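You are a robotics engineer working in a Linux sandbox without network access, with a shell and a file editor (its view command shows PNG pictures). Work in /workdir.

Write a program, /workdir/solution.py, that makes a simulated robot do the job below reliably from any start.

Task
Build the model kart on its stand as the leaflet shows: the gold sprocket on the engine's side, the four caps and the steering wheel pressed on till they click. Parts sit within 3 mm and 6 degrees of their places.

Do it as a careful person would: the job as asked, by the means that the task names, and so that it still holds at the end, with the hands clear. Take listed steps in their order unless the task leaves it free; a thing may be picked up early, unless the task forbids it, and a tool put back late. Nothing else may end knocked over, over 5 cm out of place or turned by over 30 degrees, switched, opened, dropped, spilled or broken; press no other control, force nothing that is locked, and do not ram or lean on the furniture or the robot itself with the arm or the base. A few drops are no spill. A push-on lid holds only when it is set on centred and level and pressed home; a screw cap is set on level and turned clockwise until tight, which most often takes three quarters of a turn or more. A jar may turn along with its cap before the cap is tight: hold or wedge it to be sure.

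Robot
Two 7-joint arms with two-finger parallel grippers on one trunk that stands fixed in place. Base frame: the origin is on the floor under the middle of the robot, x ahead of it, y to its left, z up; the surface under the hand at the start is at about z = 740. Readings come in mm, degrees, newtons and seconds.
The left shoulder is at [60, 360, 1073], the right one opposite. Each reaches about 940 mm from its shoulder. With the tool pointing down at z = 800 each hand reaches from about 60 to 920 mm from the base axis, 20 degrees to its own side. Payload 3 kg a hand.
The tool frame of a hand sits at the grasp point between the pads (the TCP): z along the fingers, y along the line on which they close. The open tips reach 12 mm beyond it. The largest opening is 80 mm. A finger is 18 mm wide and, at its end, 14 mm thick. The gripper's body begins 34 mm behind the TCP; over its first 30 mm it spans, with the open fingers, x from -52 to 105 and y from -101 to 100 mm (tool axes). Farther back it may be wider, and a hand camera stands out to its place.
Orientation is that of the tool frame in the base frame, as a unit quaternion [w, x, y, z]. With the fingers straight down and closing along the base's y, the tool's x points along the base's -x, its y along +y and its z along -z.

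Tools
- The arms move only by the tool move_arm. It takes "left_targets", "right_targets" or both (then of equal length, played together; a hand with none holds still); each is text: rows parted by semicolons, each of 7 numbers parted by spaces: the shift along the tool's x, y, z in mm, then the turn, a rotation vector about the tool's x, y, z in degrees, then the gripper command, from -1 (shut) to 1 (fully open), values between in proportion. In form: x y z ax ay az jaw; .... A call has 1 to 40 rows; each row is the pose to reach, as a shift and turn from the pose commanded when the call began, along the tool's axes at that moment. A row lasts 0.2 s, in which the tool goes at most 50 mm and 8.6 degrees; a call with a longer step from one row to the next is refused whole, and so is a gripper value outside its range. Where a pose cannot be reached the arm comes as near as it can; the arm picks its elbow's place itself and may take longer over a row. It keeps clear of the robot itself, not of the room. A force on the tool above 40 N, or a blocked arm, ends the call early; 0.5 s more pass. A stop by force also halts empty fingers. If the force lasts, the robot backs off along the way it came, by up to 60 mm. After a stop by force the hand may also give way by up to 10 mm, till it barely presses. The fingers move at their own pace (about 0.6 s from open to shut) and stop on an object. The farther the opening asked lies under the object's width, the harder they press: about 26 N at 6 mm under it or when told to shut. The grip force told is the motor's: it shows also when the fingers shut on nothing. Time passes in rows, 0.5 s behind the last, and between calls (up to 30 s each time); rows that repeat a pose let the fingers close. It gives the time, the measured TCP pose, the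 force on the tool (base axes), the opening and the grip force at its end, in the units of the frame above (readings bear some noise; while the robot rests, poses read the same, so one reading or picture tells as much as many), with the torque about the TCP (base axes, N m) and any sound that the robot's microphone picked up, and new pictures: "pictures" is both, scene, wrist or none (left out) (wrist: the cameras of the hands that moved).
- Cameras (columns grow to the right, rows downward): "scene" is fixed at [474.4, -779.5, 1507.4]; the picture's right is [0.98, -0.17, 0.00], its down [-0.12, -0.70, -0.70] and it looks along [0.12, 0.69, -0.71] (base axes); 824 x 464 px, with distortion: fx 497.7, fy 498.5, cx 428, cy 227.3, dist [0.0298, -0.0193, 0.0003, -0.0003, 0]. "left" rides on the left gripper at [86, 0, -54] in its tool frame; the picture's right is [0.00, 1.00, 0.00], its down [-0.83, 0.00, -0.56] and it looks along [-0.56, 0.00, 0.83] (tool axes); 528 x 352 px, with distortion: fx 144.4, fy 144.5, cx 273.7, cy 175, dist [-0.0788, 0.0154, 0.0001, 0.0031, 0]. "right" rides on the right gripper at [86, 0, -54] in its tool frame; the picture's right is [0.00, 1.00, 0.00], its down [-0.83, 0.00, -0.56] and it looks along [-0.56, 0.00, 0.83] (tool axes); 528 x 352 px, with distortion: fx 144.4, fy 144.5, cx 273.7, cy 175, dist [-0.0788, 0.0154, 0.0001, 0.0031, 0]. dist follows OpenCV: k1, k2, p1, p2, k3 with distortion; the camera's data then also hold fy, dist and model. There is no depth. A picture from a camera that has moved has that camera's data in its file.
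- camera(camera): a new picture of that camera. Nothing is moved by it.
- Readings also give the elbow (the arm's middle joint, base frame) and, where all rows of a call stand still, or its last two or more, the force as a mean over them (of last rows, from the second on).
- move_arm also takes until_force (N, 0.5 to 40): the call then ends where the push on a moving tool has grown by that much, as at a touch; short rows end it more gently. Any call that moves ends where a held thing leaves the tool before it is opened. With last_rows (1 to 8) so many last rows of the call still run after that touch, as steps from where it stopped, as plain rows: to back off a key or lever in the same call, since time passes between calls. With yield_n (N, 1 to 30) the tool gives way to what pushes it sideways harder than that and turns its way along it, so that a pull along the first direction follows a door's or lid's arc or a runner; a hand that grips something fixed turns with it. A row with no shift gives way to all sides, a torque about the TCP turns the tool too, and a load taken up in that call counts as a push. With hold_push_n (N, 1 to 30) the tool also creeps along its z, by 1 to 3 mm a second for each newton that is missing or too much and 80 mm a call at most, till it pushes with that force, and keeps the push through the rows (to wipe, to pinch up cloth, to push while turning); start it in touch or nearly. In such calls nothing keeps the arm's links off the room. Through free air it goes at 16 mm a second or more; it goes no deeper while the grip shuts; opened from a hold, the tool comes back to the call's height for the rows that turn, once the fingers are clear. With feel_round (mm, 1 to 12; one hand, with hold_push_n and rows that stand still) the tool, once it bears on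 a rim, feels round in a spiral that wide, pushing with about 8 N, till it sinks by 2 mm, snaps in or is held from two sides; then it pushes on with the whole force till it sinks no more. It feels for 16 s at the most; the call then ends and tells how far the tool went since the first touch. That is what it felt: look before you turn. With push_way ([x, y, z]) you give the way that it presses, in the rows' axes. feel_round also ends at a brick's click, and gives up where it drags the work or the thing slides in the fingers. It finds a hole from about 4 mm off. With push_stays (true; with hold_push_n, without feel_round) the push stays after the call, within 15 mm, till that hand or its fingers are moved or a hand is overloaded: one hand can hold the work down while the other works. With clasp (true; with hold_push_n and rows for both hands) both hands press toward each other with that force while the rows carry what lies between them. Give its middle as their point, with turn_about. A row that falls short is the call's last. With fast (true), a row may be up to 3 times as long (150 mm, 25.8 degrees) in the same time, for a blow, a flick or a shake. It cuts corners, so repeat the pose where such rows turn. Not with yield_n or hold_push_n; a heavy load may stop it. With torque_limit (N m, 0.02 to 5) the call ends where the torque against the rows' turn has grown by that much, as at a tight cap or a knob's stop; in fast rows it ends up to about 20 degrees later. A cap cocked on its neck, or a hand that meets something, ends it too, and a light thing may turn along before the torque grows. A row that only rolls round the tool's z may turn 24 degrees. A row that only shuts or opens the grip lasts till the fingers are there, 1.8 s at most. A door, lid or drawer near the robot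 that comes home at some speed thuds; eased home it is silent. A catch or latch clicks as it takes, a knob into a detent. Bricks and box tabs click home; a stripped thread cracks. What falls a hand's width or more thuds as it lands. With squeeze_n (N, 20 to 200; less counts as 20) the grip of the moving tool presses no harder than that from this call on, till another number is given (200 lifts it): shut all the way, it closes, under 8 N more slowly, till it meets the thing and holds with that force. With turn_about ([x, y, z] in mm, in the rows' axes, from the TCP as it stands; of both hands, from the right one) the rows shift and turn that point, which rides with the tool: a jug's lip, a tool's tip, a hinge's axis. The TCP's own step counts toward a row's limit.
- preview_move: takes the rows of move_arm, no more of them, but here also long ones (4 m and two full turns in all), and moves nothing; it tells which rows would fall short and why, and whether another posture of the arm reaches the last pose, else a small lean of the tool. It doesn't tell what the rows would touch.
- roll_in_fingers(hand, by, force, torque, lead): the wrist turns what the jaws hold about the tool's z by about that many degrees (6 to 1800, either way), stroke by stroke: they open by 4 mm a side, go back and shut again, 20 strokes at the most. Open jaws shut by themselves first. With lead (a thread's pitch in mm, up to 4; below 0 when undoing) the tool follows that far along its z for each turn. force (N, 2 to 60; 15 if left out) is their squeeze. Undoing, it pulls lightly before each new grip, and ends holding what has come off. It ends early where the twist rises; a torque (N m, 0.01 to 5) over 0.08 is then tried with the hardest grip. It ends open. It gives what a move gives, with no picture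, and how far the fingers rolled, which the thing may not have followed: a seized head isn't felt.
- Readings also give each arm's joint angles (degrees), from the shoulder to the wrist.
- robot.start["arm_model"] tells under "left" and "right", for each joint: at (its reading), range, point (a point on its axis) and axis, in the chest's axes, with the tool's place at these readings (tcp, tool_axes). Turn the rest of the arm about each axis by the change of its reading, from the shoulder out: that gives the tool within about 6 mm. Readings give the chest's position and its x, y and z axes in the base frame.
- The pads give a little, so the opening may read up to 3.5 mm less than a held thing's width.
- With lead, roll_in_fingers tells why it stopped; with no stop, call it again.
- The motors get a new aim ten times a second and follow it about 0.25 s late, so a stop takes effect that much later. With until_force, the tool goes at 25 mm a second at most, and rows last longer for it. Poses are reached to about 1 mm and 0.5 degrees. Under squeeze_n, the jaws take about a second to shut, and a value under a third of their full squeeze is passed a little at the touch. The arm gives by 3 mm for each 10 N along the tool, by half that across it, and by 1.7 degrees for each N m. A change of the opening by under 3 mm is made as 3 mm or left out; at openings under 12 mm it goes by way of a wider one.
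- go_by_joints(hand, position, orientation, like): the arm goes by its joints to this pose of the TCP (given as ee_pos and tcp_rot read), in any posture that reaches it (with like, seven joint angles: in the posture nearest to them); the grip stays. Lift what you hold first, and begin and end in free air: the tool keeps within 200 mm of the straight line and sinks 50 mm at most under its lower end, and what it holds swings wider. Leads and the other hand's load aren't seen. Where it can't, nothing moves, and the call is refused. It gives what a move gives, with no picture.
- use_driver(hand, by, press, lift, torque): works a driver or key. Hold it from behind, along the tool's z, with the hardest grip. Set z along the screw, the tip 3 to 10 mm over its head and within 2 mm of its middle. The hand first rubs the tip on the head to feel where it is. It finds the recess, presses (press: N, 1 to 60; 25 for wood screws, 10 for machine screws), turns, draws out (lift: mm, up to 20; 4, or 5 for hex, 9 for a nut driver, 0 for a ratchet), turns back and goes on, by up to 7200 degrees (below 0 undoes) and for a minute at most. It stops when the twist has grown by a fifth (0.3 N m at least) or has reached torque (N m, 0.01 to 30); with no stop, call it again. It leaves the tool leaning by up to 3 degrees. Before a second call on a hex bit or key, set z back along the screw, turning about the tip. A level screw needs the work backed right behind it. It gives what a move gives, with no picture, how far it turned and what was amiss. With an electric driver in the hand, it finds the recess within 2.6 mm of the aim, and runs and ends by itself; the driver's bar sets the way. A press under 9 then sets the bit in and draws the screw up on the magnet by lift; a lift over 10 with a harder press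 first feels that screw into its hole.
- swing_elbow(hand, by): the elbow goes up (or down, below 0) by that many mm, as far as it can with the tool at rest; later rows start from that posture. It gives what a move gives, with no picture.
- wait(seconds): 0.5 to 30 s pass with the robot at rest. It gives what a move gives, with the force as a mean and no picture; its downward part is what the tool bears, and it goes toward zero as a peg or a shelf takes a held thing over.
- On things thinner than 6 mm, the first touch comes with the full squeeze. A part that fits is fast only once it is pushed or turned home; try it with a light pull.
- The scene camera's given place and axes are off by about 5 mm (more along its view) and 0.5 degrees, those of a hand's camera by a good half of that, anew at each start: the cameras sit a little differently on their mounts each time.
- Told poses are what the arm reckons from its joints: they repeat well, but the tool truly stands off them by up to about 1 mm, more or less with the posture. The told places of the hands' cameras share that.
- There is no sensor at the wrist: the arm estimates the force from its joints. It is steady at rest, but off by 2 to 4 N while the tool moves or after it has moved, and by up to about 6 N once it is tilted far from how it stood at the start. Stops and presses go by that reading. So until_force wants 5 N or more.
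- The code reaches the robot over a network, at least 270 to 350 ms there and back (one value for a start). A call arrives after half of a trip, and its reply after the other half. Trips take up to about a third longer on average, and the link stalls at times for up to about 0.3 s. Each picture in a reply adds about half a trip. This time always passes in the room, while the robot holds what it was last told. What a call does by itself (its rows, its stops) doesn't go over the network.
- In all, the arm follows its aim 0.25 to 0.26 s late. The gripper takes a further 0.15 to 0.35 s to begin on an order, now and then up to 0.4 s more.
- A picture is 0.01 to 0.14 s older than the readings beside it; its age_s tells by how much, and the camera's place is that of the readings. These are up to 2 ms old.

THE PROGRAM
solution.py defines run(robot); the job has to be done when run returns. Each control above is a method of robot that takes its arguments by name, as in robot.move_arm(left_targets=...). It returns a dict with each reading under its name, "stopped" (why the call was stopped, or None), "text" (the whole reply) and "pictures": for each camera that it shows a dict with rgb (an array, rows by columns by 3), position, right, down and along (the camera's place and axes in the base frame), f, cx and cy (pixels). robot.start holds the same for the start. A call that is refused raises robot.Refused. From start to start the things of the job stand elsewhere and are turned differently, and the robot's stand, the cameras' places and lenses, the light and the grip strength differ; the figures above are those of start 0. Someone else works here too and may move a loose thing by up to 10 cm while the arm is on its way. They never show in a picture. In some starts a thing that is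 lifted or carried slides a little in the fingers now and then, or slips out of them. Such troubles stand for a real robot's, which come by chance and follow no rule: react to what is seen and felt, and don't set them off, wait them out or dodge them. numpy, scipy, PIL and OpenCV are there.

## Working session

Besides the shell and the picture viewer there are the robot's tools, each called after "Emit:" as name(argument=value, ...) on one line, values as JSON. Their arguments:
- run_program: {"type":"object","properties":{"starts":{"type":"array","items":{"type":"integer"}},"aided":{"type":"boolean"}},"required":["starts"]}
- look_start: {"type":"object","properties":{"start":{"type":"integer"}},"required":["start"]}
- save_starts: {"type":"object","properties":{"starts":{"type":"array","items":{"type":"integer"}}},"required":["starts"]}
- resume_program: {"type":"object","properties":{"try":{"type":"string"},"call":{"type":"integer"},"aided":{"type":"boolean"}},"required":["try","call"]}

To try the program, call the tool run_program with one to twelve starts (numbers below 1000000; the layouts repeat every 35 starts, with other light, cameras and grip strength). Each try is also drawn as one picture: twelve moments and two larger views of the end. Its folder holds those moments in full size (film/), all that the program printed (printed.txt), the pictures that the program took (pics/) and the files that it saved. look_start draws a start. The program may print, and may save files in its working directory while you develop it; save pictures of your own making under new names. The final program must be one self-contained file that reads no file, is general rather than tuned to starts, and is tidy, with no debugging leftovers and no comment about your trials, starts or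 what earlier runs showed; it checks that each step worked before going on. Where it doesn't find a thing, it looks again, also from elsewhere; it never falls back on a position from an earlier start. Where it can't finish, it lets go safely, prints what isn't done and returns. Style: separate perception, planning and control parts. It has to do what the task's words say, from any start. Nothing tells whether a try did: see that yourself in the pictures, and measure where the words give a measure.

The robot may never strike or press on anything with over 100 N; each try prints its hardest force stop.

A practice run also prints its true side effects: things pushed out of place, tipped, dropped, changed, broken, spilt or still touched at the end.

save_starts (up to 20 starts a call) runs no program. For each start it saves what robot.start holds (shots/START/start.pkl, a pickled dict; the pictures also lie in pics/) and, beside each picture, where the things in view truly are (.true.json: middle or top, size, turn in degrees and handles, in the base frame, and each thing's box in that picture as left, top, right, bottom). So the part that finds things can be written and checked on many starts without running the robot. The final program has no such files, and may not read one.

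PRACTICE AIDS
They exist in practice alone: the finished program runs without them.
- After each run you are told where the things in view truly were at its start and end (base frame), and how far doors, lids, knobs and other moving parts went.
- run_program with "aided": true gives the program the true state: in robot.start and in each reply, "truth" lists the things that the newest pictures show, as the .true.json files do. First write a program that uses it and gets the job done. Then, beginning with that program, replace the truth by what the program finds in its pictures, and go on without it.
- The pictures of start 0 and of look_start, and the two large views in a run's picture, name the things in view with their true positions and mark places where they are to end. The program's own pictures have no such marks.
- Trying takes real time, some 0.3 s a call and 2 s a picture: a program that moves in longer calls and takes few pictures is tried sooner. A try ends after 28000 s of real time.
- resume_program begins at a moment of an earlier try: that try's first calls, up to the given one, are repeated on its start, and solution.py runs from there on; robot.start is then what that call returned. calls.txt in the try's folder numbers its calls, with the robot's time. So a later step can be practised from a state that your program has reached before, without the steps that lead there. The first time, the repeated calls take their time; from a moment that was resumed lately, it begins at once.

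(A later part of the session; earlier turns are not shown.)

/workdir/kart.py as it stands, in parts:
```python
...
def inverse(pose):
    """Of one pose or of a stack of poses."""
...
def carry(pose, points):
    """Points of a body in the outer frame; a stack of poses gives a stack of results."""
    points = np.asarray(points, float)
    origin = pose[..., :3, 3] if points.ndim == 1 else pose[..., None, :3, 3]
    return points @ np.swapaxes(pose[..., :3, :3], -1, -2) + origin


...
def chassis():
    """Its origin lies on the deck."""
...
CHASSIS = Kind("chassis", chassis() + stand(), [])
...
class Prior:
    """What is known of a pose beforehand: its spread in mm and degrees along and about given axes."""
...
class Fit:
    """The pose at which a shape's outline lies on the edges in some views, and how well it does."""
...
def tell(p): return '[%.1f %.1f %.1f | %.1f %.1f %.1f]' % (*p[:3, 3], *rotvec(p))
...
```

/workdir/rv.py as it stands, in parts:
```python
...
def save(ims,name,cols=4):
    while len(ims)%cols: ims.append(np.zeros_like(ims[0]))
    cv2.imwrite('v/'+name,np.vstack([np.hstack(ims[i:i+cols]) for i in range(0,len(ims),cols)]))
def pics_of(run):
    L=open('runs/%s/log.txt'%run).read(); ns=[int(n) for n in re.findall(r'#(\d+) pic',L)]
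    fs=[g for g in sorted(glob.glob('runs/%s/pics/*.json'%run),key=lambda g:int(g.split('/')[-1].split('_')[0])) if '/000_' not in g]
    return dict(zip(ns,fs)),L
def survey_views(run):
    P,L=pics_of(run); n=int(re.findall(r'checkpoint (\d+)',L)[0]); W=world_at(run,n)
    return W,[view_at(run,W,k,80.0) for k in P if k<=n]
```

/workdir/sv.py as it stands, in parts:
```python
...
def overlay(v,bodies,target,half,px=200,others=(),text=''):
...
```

View /workdir/v/a.png

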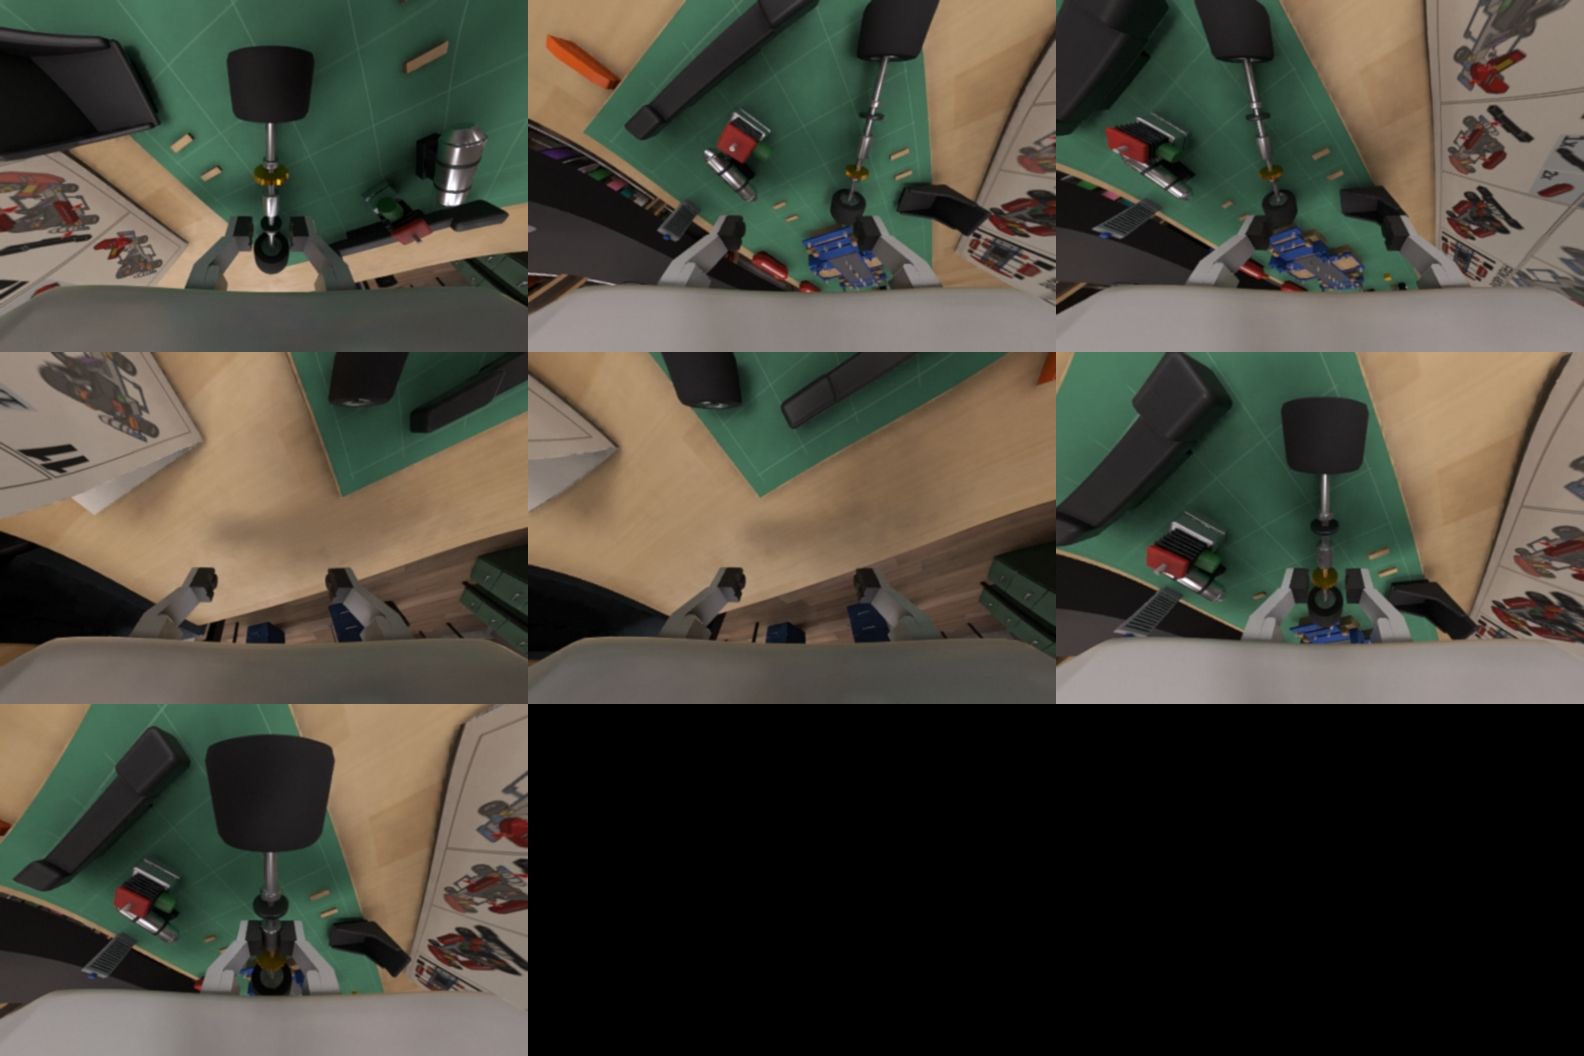

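```bash
cd /workdir && export OMP_NUM_THREADS=1 OPENBLAS_NUM_THREADS=1; cat > t.py <<'E'
from rv import *
run='029_start114'; W,V=survey_views(run); P,L=pics_of(run)
L=[v for v in V if v.camera is W.cameras['left']]; R=[v for v in V if v.camera is W.cameras['right']]
for name,G in (('l',L),('r',R)):
    cam=G[0].camera; print(name,cam.offset.round(2),cam.focal,cam.middle,cam.dist)
    for v in G:
        if np.linalg.norm(v.eye-W.chassis[:3,3])<330:
            f=Fit(CHASSIS.shape,Prior(W.chassis,(3,3,3,1,1,1)),[v],most=400); print('   ',(v.eye-W.chassis[:3,3]).round(),round(np.degrees(np.arctan2(v.tool[1,0],v.tool[0,0]))),tell(inverse(W.chassis)@f.pose),round(f.agreement,2),round(f.length))
ims=[]
for G in (L,R):
    still=copy.copy(G[0]); still.image=np.mean([v.image for v in G],0)
    for sh,p in still.fingers:
        f=Fit(sh,Prior(p,(3,3,3,.1,.1,.1)),[still]); print(tell(inverse(p)@f.pose),round(f.agreement,2))
        ims.append(overlay(still,[(sh,p)],carry(p,[0,10,-10]),35,400))
save(ims,'a.png',4)
E
python t.py
```

```text
l [ 0.62  0.41 -0.17  0.37  0.33 -0.04] [144.4 144.5] [273.7 175. ] [-0.0788  0.0154  0.0001  0.0031  0.    ]
    [-181.  189.  177.] 180 [1.5 -2.9 -1.3 | -0.3 0.0 -0.0] 0.54 1611
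    [-40. 190. 177.] 180 [1.7 -2.5 -0.5 | -0.3 -0.1 0.0] 0.7 2832
    [ 89. 189. 176.] 180 [1.6 0.7 0.5 | 1.1 0.4 1.2] 0.38 1145
    [145. 187. 177.] 0 [-0.2 2.6 -0.4 | 0.7 -0.3 -0.0] 0.61 1921
r [-0.76  1.51  1.96 -0.2  -0.17 -0.06] [144.4 144.5] [273.7 175. ] [-0.0788  0.0154  0.0001  0.0031  0.    ]
    [-177. -195.  176.] 180 [1.1 -0.9 1.2 | 0.4 0.0 -0.1] 0.57 1546
    [-179.  -69.  175.] 180 [0.3 -0.1 0.3 | -0.1 -0.3 -0.2] 0.57 1717
    [-179.   60.  176.] -180 [0.4 -0.7 0.2 | 0.3 0.0 -0.1] 0.58 1728
    [-37.  61. 176.] 180 [-0.2 -0.1 -0.4 | 0.3 -0.1 -0.0] 0.65 3105
    [-39. -68. 176.] -180 [-0.0 -0.1 0.1 | 0.2 0.0 -0.0] 0.62 3137
    [ -38. -197.  176.] -180 [-0.2 -0.1 -0.1 | 0.1 0.2 0.0] 0.59 2705
    [  92. -197.  175.] -180 [-0.3 0.1 -0.3 | 0.4 -0.0 -0.0] 0.55 848
    [ 92. -68. 176.] 180 [0.2 -0.1 -0.0 | 0.3 0.1 -0.0] 0.55 1177
    [ 92.  60. 176.] -180 [0.1 0.1 -0.8 | 0.5 0.0 0.0] 0.66 1134
    [143.  62. 175.] 0 [-0.1 0.2 0.2 | -0.0 -0.0 -0.0] 0.58 2081
    [143. -68. 176.] 0 [-0.4 0.0 -0.0 | 0.0 -0.1 -0.0] 0.58 1978
    [ 143. -198.  175.] 0 [-1.5 -0.9 -1.2 | -0.1 0.1 -0.3] 0.58 1729
[1.8 -1.1 -1.4 | 0.0 -0.0 -0.0] 0.45
[-0.3 1.6 -0.3 | 0.0 0.0 0.0] 0.33
[-0.0 -0.1 -1.2 | -0.0 0.0 0.0] 0.31
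[0.7 0.4 0.6 | -0.0 -0.0 -0.0] 0.44
```

View /workdir/v/a.png

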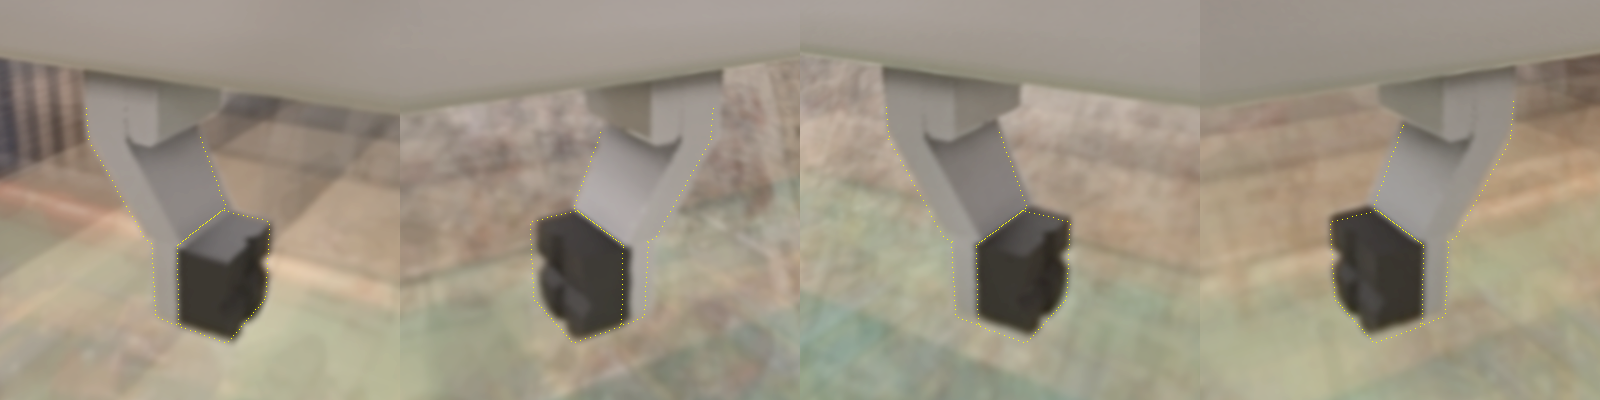

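```bash
cd /workdir && wc -l src/*.py
```

```text
   263 src/10_geometry.py
   203 src/20_kit.py
   123 src/25_parts.py
   193 src/30_views.py
   141 src/40_fit.py
   365 src/45_search.py
   178 src/50_world.py
    84 src/60_reach.py
   107 src/62_terrain.py
   155 src/64_grips.py
   255 src/66_planner.py
    67 src/68_sights.py
   172 src/80_arms.py
   106 src/85_scout.py
   246 src/88_handler.py
   145 src/90_builder.py
  2803 total
```

```bash
cd /workdir && cat src/45_search.py
```

```text
# ======================================================================================
# Perception: finding parts by their paints
# ======================================================================================

def spread_directions(count):
    heights = 1 - (2 * np.arange(count) + 1) / count
    angles = np.arange(count) * np.pi * (3 - np.sqrt(5))
    return np.c_[np.sqrt(1 - heights ** 2) * np.cos(angles), np.sqrt(1 - heights ** 2) * np.sin(angles), heights]


def evenly(weights, count):
    """Rows picked in proportion to their weights, in an order in which each beginning is a fair share."""
    ticks = (np.arange(count) * 0.618034 + 0.3) % 1 * weights.sum()
    return np.minimum(np.searchsorted(np.cumsum(weights), ticks), len(weights) - 1)


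def levelled(up):
    """The least turn that brings a direction upright."""
    axis = np.cross(up, UP)
    axis = unit(axis) if np.linalg.norm(axis) > 1e-6 else np.array([1.0, 0, 0])
    return turn(*(axis * np.degrees(np.arccos(np.clip(up[2], -1, 1)))))


def visible_skin(shape, eye, count):
    """Some of the skin points that an eye sees."""
    facing = np.maximum(dot(shape.skin_normal, unit(eye - shape.skin)), 0) ** 1.5 * shape.skin_area
    rows = evenly(facing, count)
    depth = shape.cast(eye, unit(shape.skin[rows] - eye))[0]
    return rows[np.abs(depth - np.linalg.norm(shape.skin[rows] - eye, axis=1)) < 1.5]


def shading(shape, pose, views):
    """From -1 to 1: how well the faces that look upward are the lighter ones of their paint."""
    lights, ups = [np.zeros(1)], [np.zeros(1)]
    for view in views:
        rows = visible_skin(shape, carry(inverse(pose), view.eye), 160)
        pixels = view.project(carry(pose, shape.skin[rows]))
        rgb, paints = sample(view.image, pixels[None])[0], shape.skin_colour[rows]
        usable = view.camera.holds(pixels) & (VOTES[paints, tones_of(rgb)] > 0)
        for paint in np.unique(paints[usable]):
            chosen = usable & (paints == paint)
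            light, up = features_of(rgb[chosen])[:, 0], shape.skin_normal[rows[chosen]] @ pose[2, :3]
            lights.append(light - light.mean())
            ups.append(up - up.mean())
    lights, ups = np.concatenate(lights), np.concatenate(ups)
    return lights @ ups / (np.linalg.norm(lights) * np.linalg.norm(ups) + 0.002 * len(ups))


def paintwork(shape, pose, views, others):
    """From -1 to 1: how well the views show a body's paints where nothing hides it."""
    votes = []
    for view in views:
        rows = visible_skin(shape, carry(inverse(pose), view.eye), 200)
        points = carry(pose, shape.skin[rows])
        pixels, depth = view.project(points), first_hit([*view.fingers, *others], view.eye, unit(points - view.eye))[0]
        shown = view.camera.holds(pixels) & (depth > np.linalg.norm(points - view.eye, axis=1) - 1)
        votes += list(VOTES[shape.skin_colour[rows], tones_of(sample(view.image, pixels[None])[0])][shown])
    return sum(votes) / (len(votes) + 5)


def hollowness(kind, pose, views):
    """Above zero where the views show the part's holes, below zero where they show plain faces in their stead."""
    ring = np.array([(5.2, 0, 0), (-5.2, 0, 0), (0, -5.2, 0), (4.7, 4.7, 0), (-4.7, 4.7, 0)])
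    total = 0.0
    for view, hole in itertools.product(views, kind.holes):
        points = carry(pose @ hole, np.vstack([ring / 4, ring]))
        rays, pixels = unit(points - view.eye), view.project(points)
        depth = first_hit([(kind.shape, pose), *view.fingers], view.eye, rays)[0]
        shown = (depth > np.linalg.norm(points - view.eye, axis=1) - 1.5) & view.camera.holds(pixels)
        if rays[0] @ (pose @ hole)[:3, 2] < -0.35 and shown[:5].all() and shown[5:].any():
            light = features_of(sample(view.image, pixels[None])[0])[:, 0]
            total += min(abs(np.median(light[5:][shown[5:]]) - light[:5].mean()), 0.8) - 0.15
    return total


def sighting_near(kind, prior, views, others=(), point=None):
    """The part fitted to the views from a prior, and scored by its edges and paints."""
    fit = Fit(kind.shape, prior, views, others, point=point, most=400)
    return Sighting(kind, fit.pose, fit.agreement + 0.7 * paintwork(kind.shape, fit.pose, views, others))


DIRECTIONS = spread_directions(150).astype(np.float32)
IS_INSIDE = np.arange(72) % 3 != 2


class Looks:
    """How a shape looks from all sides: spots on it with their paints, and spots just beside it."""

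    def __init__(self, shape):
        self.shape = shape
        sides = [self._spots(direction) for direction in DIRECTIONS]
        self.spots = np.array([np.c_[spots, np.ones(len(spots))].T for spots, _ in sides], np.float32)
        self.paints = np.array([paints for _, paints in sides])
        self.rests = self._rests()
        self.anchors = [self._anchor(rest[2, :3]) for rest in self.rests]
        self.hull = np.vstack([shape.corners[::len(shape.corners) // 80 + 1], shape.skin[evenly(shape.skin_area, 80)]])

    def _spots(self, direction):
        shape = self.shape
        eye = shape.centre + direction * max(200, 2 * shape.radius)
        spots, paints = np.zeros((len(IS_INSIDE), 3)), np.zeros(len(IS_INSIDE), int)
        rows = visible_skin(shape, eye, 240)
        rarity = np.bincount(shape.skin_colour[rows])[shape.skin_colour[rows]] ** -0.4
        rows = rows[evenly(rarity * np.where(shape.skin_colour[rows] == STEEL, 0.6, 1), IS_INSIDE.sum())]
        spots[IS_INSIDE], paints[IS_INSIDE] = shape.skin[rows], shape.skin_colour[rows]
        rows, points, outward = shape.contours(eye)
        picks = evenly(shape.edges[rows, 14], 160)
        beside = points[picks] + outward[picks] * (2.8 + 0.008 * shape.radius)
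        free = np.isinf(shape.cast(eye, unit(beside - eye))[0])
        free &= np.isinf(shape.cast(eye, unit((beside + points[picks]) / 2 - eye))[0])
        chosen = evenly(free + 1e-9, (~IS_INSIDE).sum())
        spots[~IS_INSIDE] = beside[chosen]
        paints[~IS_INSIDE] = shape.colours[shape.edges[rows[picks[chosen]], 13].astype(int)]
        return spots, paints

    def _rests(self):
        """The poses in which the shape can lie on the plane z = 0, the upright one first."""
        shape = self.shape
        middle = np.average(shape.skin, axis=0, weights=shape.skin_area)
        faces = ConvexHull(shape.corners).equations
        heights = -(faces[:, :3] @ middle + faces[:, 3])
        feet = middle + heights[:, None] * faces[:, :3]
        steady = np.array([(faces[:, :3] @ foot + faces[:, 3]).max() < 0.03 for foot in feet])
        ups = [UP]
        for face in np.argsort(heights):
            if steady[face] and (np.array(ups) @ -faces[face, :3]).max() < np.cos(np.radians(24)):
                ups.append(-faces[face, :3])
        return np.array([shift(z=-(shape.corners @ up).min()) @ levelled(up) for up in ups])

    def _anchor(self, up):
        """A point in the midst of a patch of one paint, as seen from above, and that paint."""
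        shape = self.shape
        eye = shape.centre + 400 * up
        rows = visible_skin(shape, eye, 60)
        ring = spread_directions(40)[10:30] * [1, 1, 0] @ levelled(up)[:3, :3]
        around = shape.skin[rows, None] + np.vstack([2.5 * ring, 5 * ring])
        paints = shape.cast(eye, unit(around.reshape(-1, 3) - eye))[1].reshape(len(rows), -1)
        own = shape.skin_colour[rows]
        worth = (paints == own[:, None]).mean(1) * np.where(own == STEEL, 0.6, np.where(own > WHITE, 1.2, 1))
        best = np.argmax(worth - 0.001 * np.linalg.norm(shape.skin[rows] - shape.centre, axis=1))
        return shape.skin[rows[best]], own[best]

    def steadiness(self, rest):
        """By how many degrees the shape can be tipped from a rest before it falls over."""
        corners = carry(rest, self.shape.corners)
        base = corners[corners[:, 2] < corners[:, 2].min() + 0.7, :2]
        middle = carry(rest, np.average(self.shape.skin, axis=0, weights=self.shape.skin_area))
        ways = unit(DIRECTIONS[:, :2])
        return np.degrees(np.arctan2(((base - middle[:2]) @ ways.T).max(0).min(), middle[2]))


@functools.cache
def looks_of(kind):
    return Looks(kind.shape)


class Gallery:
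    """Views in which parts are looked for; what is already accounted for gets blanked."""

    def __init__(self, views, known=(), see_through=False):
        """see_through: what lies in front of known bodies, in other paints than theirs, still shows."""
        self.views, self.see_through = views, see_through
        self.tones = np.array([view.flat_tones() for view in views])
        self.flats = np.array([view.flat for view in views], np.float32)
        self.eyes = np.array([view.eye for view in views])
        self.unblanked = self.tones[:, ::4, ::4] != UNSEEN
        self.known = []
        for shape, pose in known:
            self.claim(shape, pose)

    def claim(self, shape, pose):
        self.known.append((shape, pose))
        for view, tones in zip(self.views, self.tones):
            view.blank(tones, shape, pose, 0.5, self.see_through)

    @staticmethod
    def _pixels(spots):
        depth = np.maximum(spots[..., 2, :], 1e-3)
        return (np.clip(spots[..., 1, :] / depth + 0.5, 0, FLAT_SIZE[1] - 1).astype(np.int32),
                np.clip(spots[..., 0, :] / depth + 0.5, 0, FLAT_SIZE[0] - 1).astype(np.int32))

    def nearest(self, points, count):
        """For each point, the numbers of the nearest views that show it."""
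        rows, columns = self._pixels(self.flats @ np.c_[points, np.ones(len(points))].T.astype(np.float32))
        shown = self.unblanked[np.arange(len(self.views))[:, None], rows // 4, columns // 4]
        return np.argsort(cdist(points, self.eyes) + 1000 * ~shown.T, axis=1)[:, :count]

    def votes_at(self, points, numbers, paint):
        """The mean vote for a paint at each point, over the given views."""
        spots = self.flats[numbers] @ np.c_[points, np.ones(len(points))].astype(np.float32)[:, None, :, None]
        tones = self.tones[(numbers[..., None], *self._pixels(spots))][..., 0]
        return VOTES[paint, tones].sum(1) / ((tones != UNSEEN).sum(1) + 0.5)

    def likeness(self, looks, poses, numbers, count=len(IS_INSIDE)):
        """From -1 to 1: how much each pose looks like what its views show."""
        signs = np.where(IS_INSIDE, 1.0, -1.1)[:count].astype(np.float32)
        out = np.empty(len(poses))
        for first in range(0, len(poses), 2000):
            some, views = poses[first:first + 2000].astype(np.float32), numbers[first:first + 2000]
            eyes = (self.eyes[views] - carry(some, looks.shape.centre)[:, None]).astype(np.float32)
            sides = np.argmax(eyes @ some[:, :3, :3] @ DIRECTIONS.T, axis=2)
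            spots = self.flats[views] @ some[:, None] @ looks.spots[sides, :, :count]
            tones = self.tones[(views[..., None], *self._pixels(spots))]
            weights = 1 / np.linalg.norm(eyes, axis=2)
            votes = VOTES[looks.paints[sides, :count], tones]
            votes = np.where(signs < 0, np.maximum(votes + 0.8, 0) * (tones != UNSEEN), votes)
            seen = (tones != UNSEEN) @ (signs > 0).astype(np.float32) / (signs > 0).sum()
            out[first:first + 2000] = ((votes @ signs * weights).sum(1) / (signs > 0).sum()
                                       / ((0.75 * seen + 0.25) * weights).sum(1))
        return out


def distinct(kind, poses, scores, count, apart, turned):
    """The best poses, leaving out those that lie near a better one."""
    centres, kept = carry(poses, kind.shape.centre), []
    free = np.argsort(-scores)[:3000]
    twins = kind.symmetries[::max(1, len(kind.symmetries) // 24), :3, :3]
    while len(free) and len(kept) < count:
        kept.append(free[0])
        traces = np.einsum("nij,mij->nm", poses[free, :3, :3], poses[free[0], :3, :3] @ twins).max(1)
        near = np.linalg.norm(centres[free] - centres[free[0]], axis=1) < apart
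        free = free[~(near & (traces > 0.999 + 2 * np.cos(np.radians(turned))))]
    return poses[kept]


class Sighting:
    """Where a part was found, and how sure that is."""

    def __init__(self, kind, pose, score):
        self.kind, self.pose, self.score = kind, pose, score
        self.seen_from = None

    @property
    def body(self):
        return self.kind.shape, self.pose

    @property
    def centre(self):
        return carry(self.pose, self.kind.shape.centre)

    @property
    def upright(self):
        return tilt_of(self.kind.nearest_twin(self.pose, np.eye(4))) < 12

    def is_at(self, goal):
        """Whether the part shows well enough, and sits at the goal."""
        distance, angle = self.kind.gap(self.pose, goal)
        return self.score > self.kind.plain and distance < 3.2 and angle < 7


class Search:
    """Looks for one kind of part on the ground, within some distance of a point."""

    def __init__(self, gallery, ground, kind, upright=False):
        self.gallery, self.ground, self.kind, self.looks = gallery, ground, kind, looks_of(kind)
        self.rests = 1 if upright else len(self.looks.rests)
        self.random = np.random.default_rng(0)

    def best(self, cells, hints=()):
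        """The best sighting over ground cells; hints are poses to be tried in any case."""
        poses = np.array([*self._seeds(cells), *hints])
        if len(poses) == 0:
            return None
        poses, scores = self._refined(poses)
        upright = (poses[:, None] @ self.kind.symmetries[:2])[..., 2, 2].max(1) > 0.9
        rivals = [*hints[:1], *distinct(self.kind, poses[upright], scores[upright], 2, 5, 20),
                  *distinct(self.kind, poses[~upright], scores[~upright], 3, 5, 20)]
        found = max(map(self.settled, rivals), key=lambda sighting: sighting.score)
        if self.kind.holes:
            views = [self.gallery.views[number] for number in self.gallery.nearest(found.centre[None], 4)[0]]
            found.pose = max(found.pose, found.pose @ self.kind.lookalike, key=lambda pose: hollowness(self.kind, pose, views))
        return found

    def _seeds(self, cells):
        gallery, looks, shape = self.gallery, self.looks, self.kind.shape
        numbers = gallery.nearest(cells + 15 * UP, 3)
        yaws = turns_about(np.outer(np.linspace(0, 360, max(12, round(0.45 * shape.radius)), endpoint=False), UP))
        poses, views, ups = [], [], np.zeros((0, 3))
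        for number, (rest, (anchor, paint)) in enumerate(zip(looks.rests[:self.rests], looks.anchors)):
            if len(ups) and (ups @ (rest @ self.kind.symmetries)[:, 2, :3].T).max() > 0.98:
                continue
            ups = np.vstack([ups, rest[2, :3]])
            rest = shift(z=self.kind.raised * (number == 0)) @ rest
            spot = carry(rest, anchor)
            votes = gallery.votes_at(cells + spot[2] * UP, numbers, paint)
            around = ndimage.uniform_filter(votes.clip(0).reshape(len(np.unique(cells[:, 1])), -1), 25)
            rows = np.argsort(around.ravel() - votes)[:1500]
            rows = rows[votes[rows] > -0.2]
            placed = np.tile(yaws @ shift(-spot[0], -spot[1]) @ rest, (len(rows), 1, 1, 1)).astype(np.float32)
            placed[..., :3, 3] += cells[rows, None]
            poses.append(placed.reshape(-1, 4, 4))
            views.append(np.repeat(numbers[rows], len(yaws), axis=0))
        poses, views = np.concatenate(poses), np.concatenate(views)
        rows = np.argsort(-gallery.likeness(looks, poses, views[:, :2], 18))[:3000]
        poses = poses[rows].astype(float)
        scores = gallery.likeness(looks, poses, gallery.nearest(carry(poses, shape.centre), 5)) + 0.1 * (poses[:, 2, 2] > 0.9)
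        return np.vstack([distinct(self.kind, poses, scores, *choice) for choice in ((15, 50, 180), (30, 8, 30))])

    def _oddness(self, poses):
        """How much poses speak against themselves by sinking into the ground, floating or leaning."""
        gaps = self.ground.clearance(carry(poses, self.looks.hull)).min(1)
        leans = np.degrees(np.arccos(np.clip(poses[:, 2, :3] @ self.looks.rests[:, 2, :3].T, -1, 1)))
        leans = np.minimum(leans, 30) / 30 + 1.5 * (np.arange(leans.shape[1]) > 0)
        return 0.03 * np.maximum(-gaps - 1, 0) + 0.01 * np.clip(gaps - 1 - self.kind.raised, 0, 12) + 0.05 * leans.min(1)

    def _refined(self, poses):
        gallery, looks, shape = self.gallery, self.looks, self.kind.shape
        for size, count in ((1, 40), (0.8, 40), (0.7, 30), (0.5, 20), (0.4, 20), (0.3, 14), (0.2, 14), (0.15, 14)):
            centres = carry(poses, shape.centre)
            steps = self.random.normal(size=(len(poses), 20, 6)) * size * (self.random.random((len(poses), 20, 6)) < 0.5)
            steps[:, 0] = 0
            turns = np.einsum("nij,nkj->nki", poses[:, :3, :3], steps[..., 3:] * self._swings())
            tried = turns_about(turns.reshape(-1, 3), np.repeat(centres, 20, axis=0), 3.5 * steps[..., :3].reshape(-1, 3))
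            tried = tried @ np.repeat(poses, 20, axis=0)
            scores = gallery.likeness(looks, tried, np.repeat(gallery.nearest(centres, 5), 20, axis=0))
            scores = (scores - self._oddness(tried)).reshape(-1, 20)
            order = np.argsort(-scores.max(1) - 0.1 * (poses[:, 2, 2] > 0.9))[:count]
            poses, scores = tried.reshape(-1, 20, 4, 4)[order, scores.argmax(1)[order]], scores.max(1)[order]
        return poses, scores

    def _swings(self):
        """How far to try turning about each of the shape's axes: less where its ends would swing wide."""
        half = (self.kind.shape.high - self.kind.shape.low) / 2
        return np.minimum(16, 330 / np.sqrt((half ** 2).sum() - half ** 2))

    def settled(self, pose):
        """Fits the edges, with the part resting flat on the ground if that does about as well as leaning."""
        gallery, shape = self.gallery, self.kind.shape
        numbers = gallery.nearest(carry(pose, shape.centre)[None], 5)
        views = [gallery.views[number] for number in numbers[0]]
        others = nearby(gallery.known, carry(pose, shape.centre), shape.radius + 80)
        fits = [Fit(shape, Prior(pose, (3, 3, 3, 8, 8, 8)), views, others)]
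        resting = self._resting(fits[0].pose)
        if resting is not None:
            fits.append(Fit(shape, Prior(resting, (3, 3, 0.4, 0.1, 0.1, 8)), views, others, (2, 1.5)))
        fit = fits[-1] if fits[-1].agreement > 0.9 * fits[0].agreement else fits[0]
        likeness = gallery.likeness(self.looks, fit.pose[None], numbers)[0]
        score = 0.7 * likeness + fit.agreement + 0.4 * shading(shape, fit.pose, views) - self._oddness(fit.pose[None])[0]
        return Sighting(self.kind, fit.pose, score)

    def _resting(self, pose):
        """The pose laid flat on its nearest side, if it lies nearly so and wholly on one level."""
        ups = self.looks.rests[:, 2, :3] @ pose[:3, :3].T
        up, centre = ups[np.argmax(ups[:, 2] + 0.01 * (np.arange(len(ups)) == 0))], carry(pose, self.kind.shape.centre)
        pose = shift(*centre) @ levelled(up) @ shift(*-centre) @ pose
        corners = carry(pose, self.kind.shape.corners)
        gap = (corners[:, 2] - self.ground.height(corners)).min()
        if up[2] < np.cos(np.radians(12)):
            return None
        return shift(z=-gap) @ pose if abs(gap) < 3 else pose


def nearby(bodies, point, distance):
    return [(shape, pose) for shape, pose in bodies
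            if np.linalg.norm(carry(pose, shape.centre) - point) < distance + shape.radius]


def ground_cells(ground, middle, half, step=4.0):
    """Points on the ground within a rectangle."""
    axes = [np.arange(centre - reach, centre + reach, step) for centre, reach in zip(middle, half)]
    cells = np.stack(np.meshgrid(*axes, 0.0), axis=-1).reshape(-1, 3)
    cells[:, 2] = ground.height(cells)
    return cells
```

```bash
cd /workdir && cat src/85_scout.py
```

```text
# ======================================================================================
# Control: looking
# ======================================================================================

class Trouble(Exception):
    """The job can't go on."""


class Scout:
    """Takes the cameras to where they are needed and keeps the world up to date."""

    def __init__(self, pilot):
        self.pilot, self.arms, self.world = pilot, pilot.arms, pilot.world

    def view(self, hand):
        return View(self.world.cameras[hand], *self.arms.shoot(hand))

    def _sweep(self, middle):
        shots = {}
        for hand in HANDS:
            self.arms.asked[hand] = FULL_OPENING
            tools = survey_tools(self.arms.kinematics[hand], hand, middle)
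            shots[hand] = [self.arms.shoot(hand) for tool in tools if self.pilot.go(hand, tool)]
        return shots

    def first_survey(self):
        """Finds the chassis, the leaflet and the parts."""
        pictures = list(self.arms.robot.start["pictures"].values())
        for attempt in range(3):
            middle = mat_middle(pictures)
            if middle is not None:
                shots = self._sweep(middle)
                self.arms.align()
                views = self.world.set_up(shots, middle, self.arms.mounts)
                if views is not None:
                    self.world.take_stock(views)
                    return
                pictures = [picture for taken in shots.values() for picture, _ in taken]
            else:
                for hand in HANDS:
                    self.pilot.go(hand, shift(500, (150 + 150 * attempt) * SIDE[hand], 1150) @ DOWN)
                    pictures.append(self.arms.shoot(hand)[0])
        raise Trouble("the chassis wasn't found")

    def survey(self, offset=(0, 0, 0)):
        """Looks at the whole table anew."""
        shots = self._sweep(self.world.chassis[:3, 3] + offset)
        self.world.loose = []
        self.world.take_stock([View(self.world.cameras[hand], *shot) for hand in HANDS for shot in shots[hand]])

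    def look_at(self, point, **wishes):
        """Two close views of a point."""
        hand, tools = close_tools(self.pilot.planner(), point, **wishes)
        if hand is not None:
            self.arms.asked[hand] = FULL_OPENING
            tools.sort(key=lambda tool: gap_between(tool, self.arms.pose(hand))[0])
        return [self.view(hand) for tool in tools if self.pilot.go(hand, tool)]

    def examine(self, part, liked=None):
        """Looks closely at a loose part and notes how it lies; gives the views, or None if it is gone.

        liked: the stop at which it will likely be taken.
        """
        world, views = self.world, []
        for _ in range(2):
            views += self.look_at(part.centre, liked=liked, unlike=part.seen_from, away=70 if part.score else 110)
            part.seen_from = views[-1].tool if views else None
            found = world.search(part, views, 30)
            if found is None or found.score < GOOD_SCORE:
                rivals = [found, world.search(part, views, 130), world.search_on_top(part, views, 100)]
                found = max(filter(None, rivals), key=lambda rival: rival.score, default=None)
            note("examine", part.kind.name, found and (round(found.score, 2), np.round(part.kind.gap(found.pose, part.pose), 1), show(found)))  #dev
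            if found is None or np.linalg.norm(found.centre - part.centre) > 25:
                views = []
            if found is not None:
                as_before = part.score > SURE_SCORE and part.upright
                part.pose, part.score = found.pose, found.score
                if views and as_before and found.score > GOOD_SCORE and found.upright:
                    break
        if found is None:
            world.loose.remove(part)
            return None
        return views

    def check_kart(self):
        """Looks the kart over; a part that is no longer at its place counts as loose again. Tells whether all are."""
        world, views, count = self.world, [], len(self.world.fitted)
        for ahead in (70, -70):
            views += self.look_at(carry(world.chassis, [ahead, 0, 25]), unlike=views[-1].tool if views else None, away=90)
        chassis = world.follow_chassis(views) if views else None
        for kind, place in world.removable() if views else ():
            if found := self.doubt(kind, chassis @ place, views, place):
                world.take_off(place, found)
        return len(world.fitted) == count

    def doubt(self, kind, goal, views, entry):
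        """How a part lies if neither these views nor closer ones show it at its goal; else None.

        entry: the sighting or place under which the world knows the part.
        """
        found = self.world.inspect(kind, goal, views, entry)
        if not found.is_at(goal) and (views := self.look_at(carry(goal, kind.shape.centre))):
            found = self.world.inspect(kind, goal, views, entry)
        return None if found.is_at(goal) else found
```

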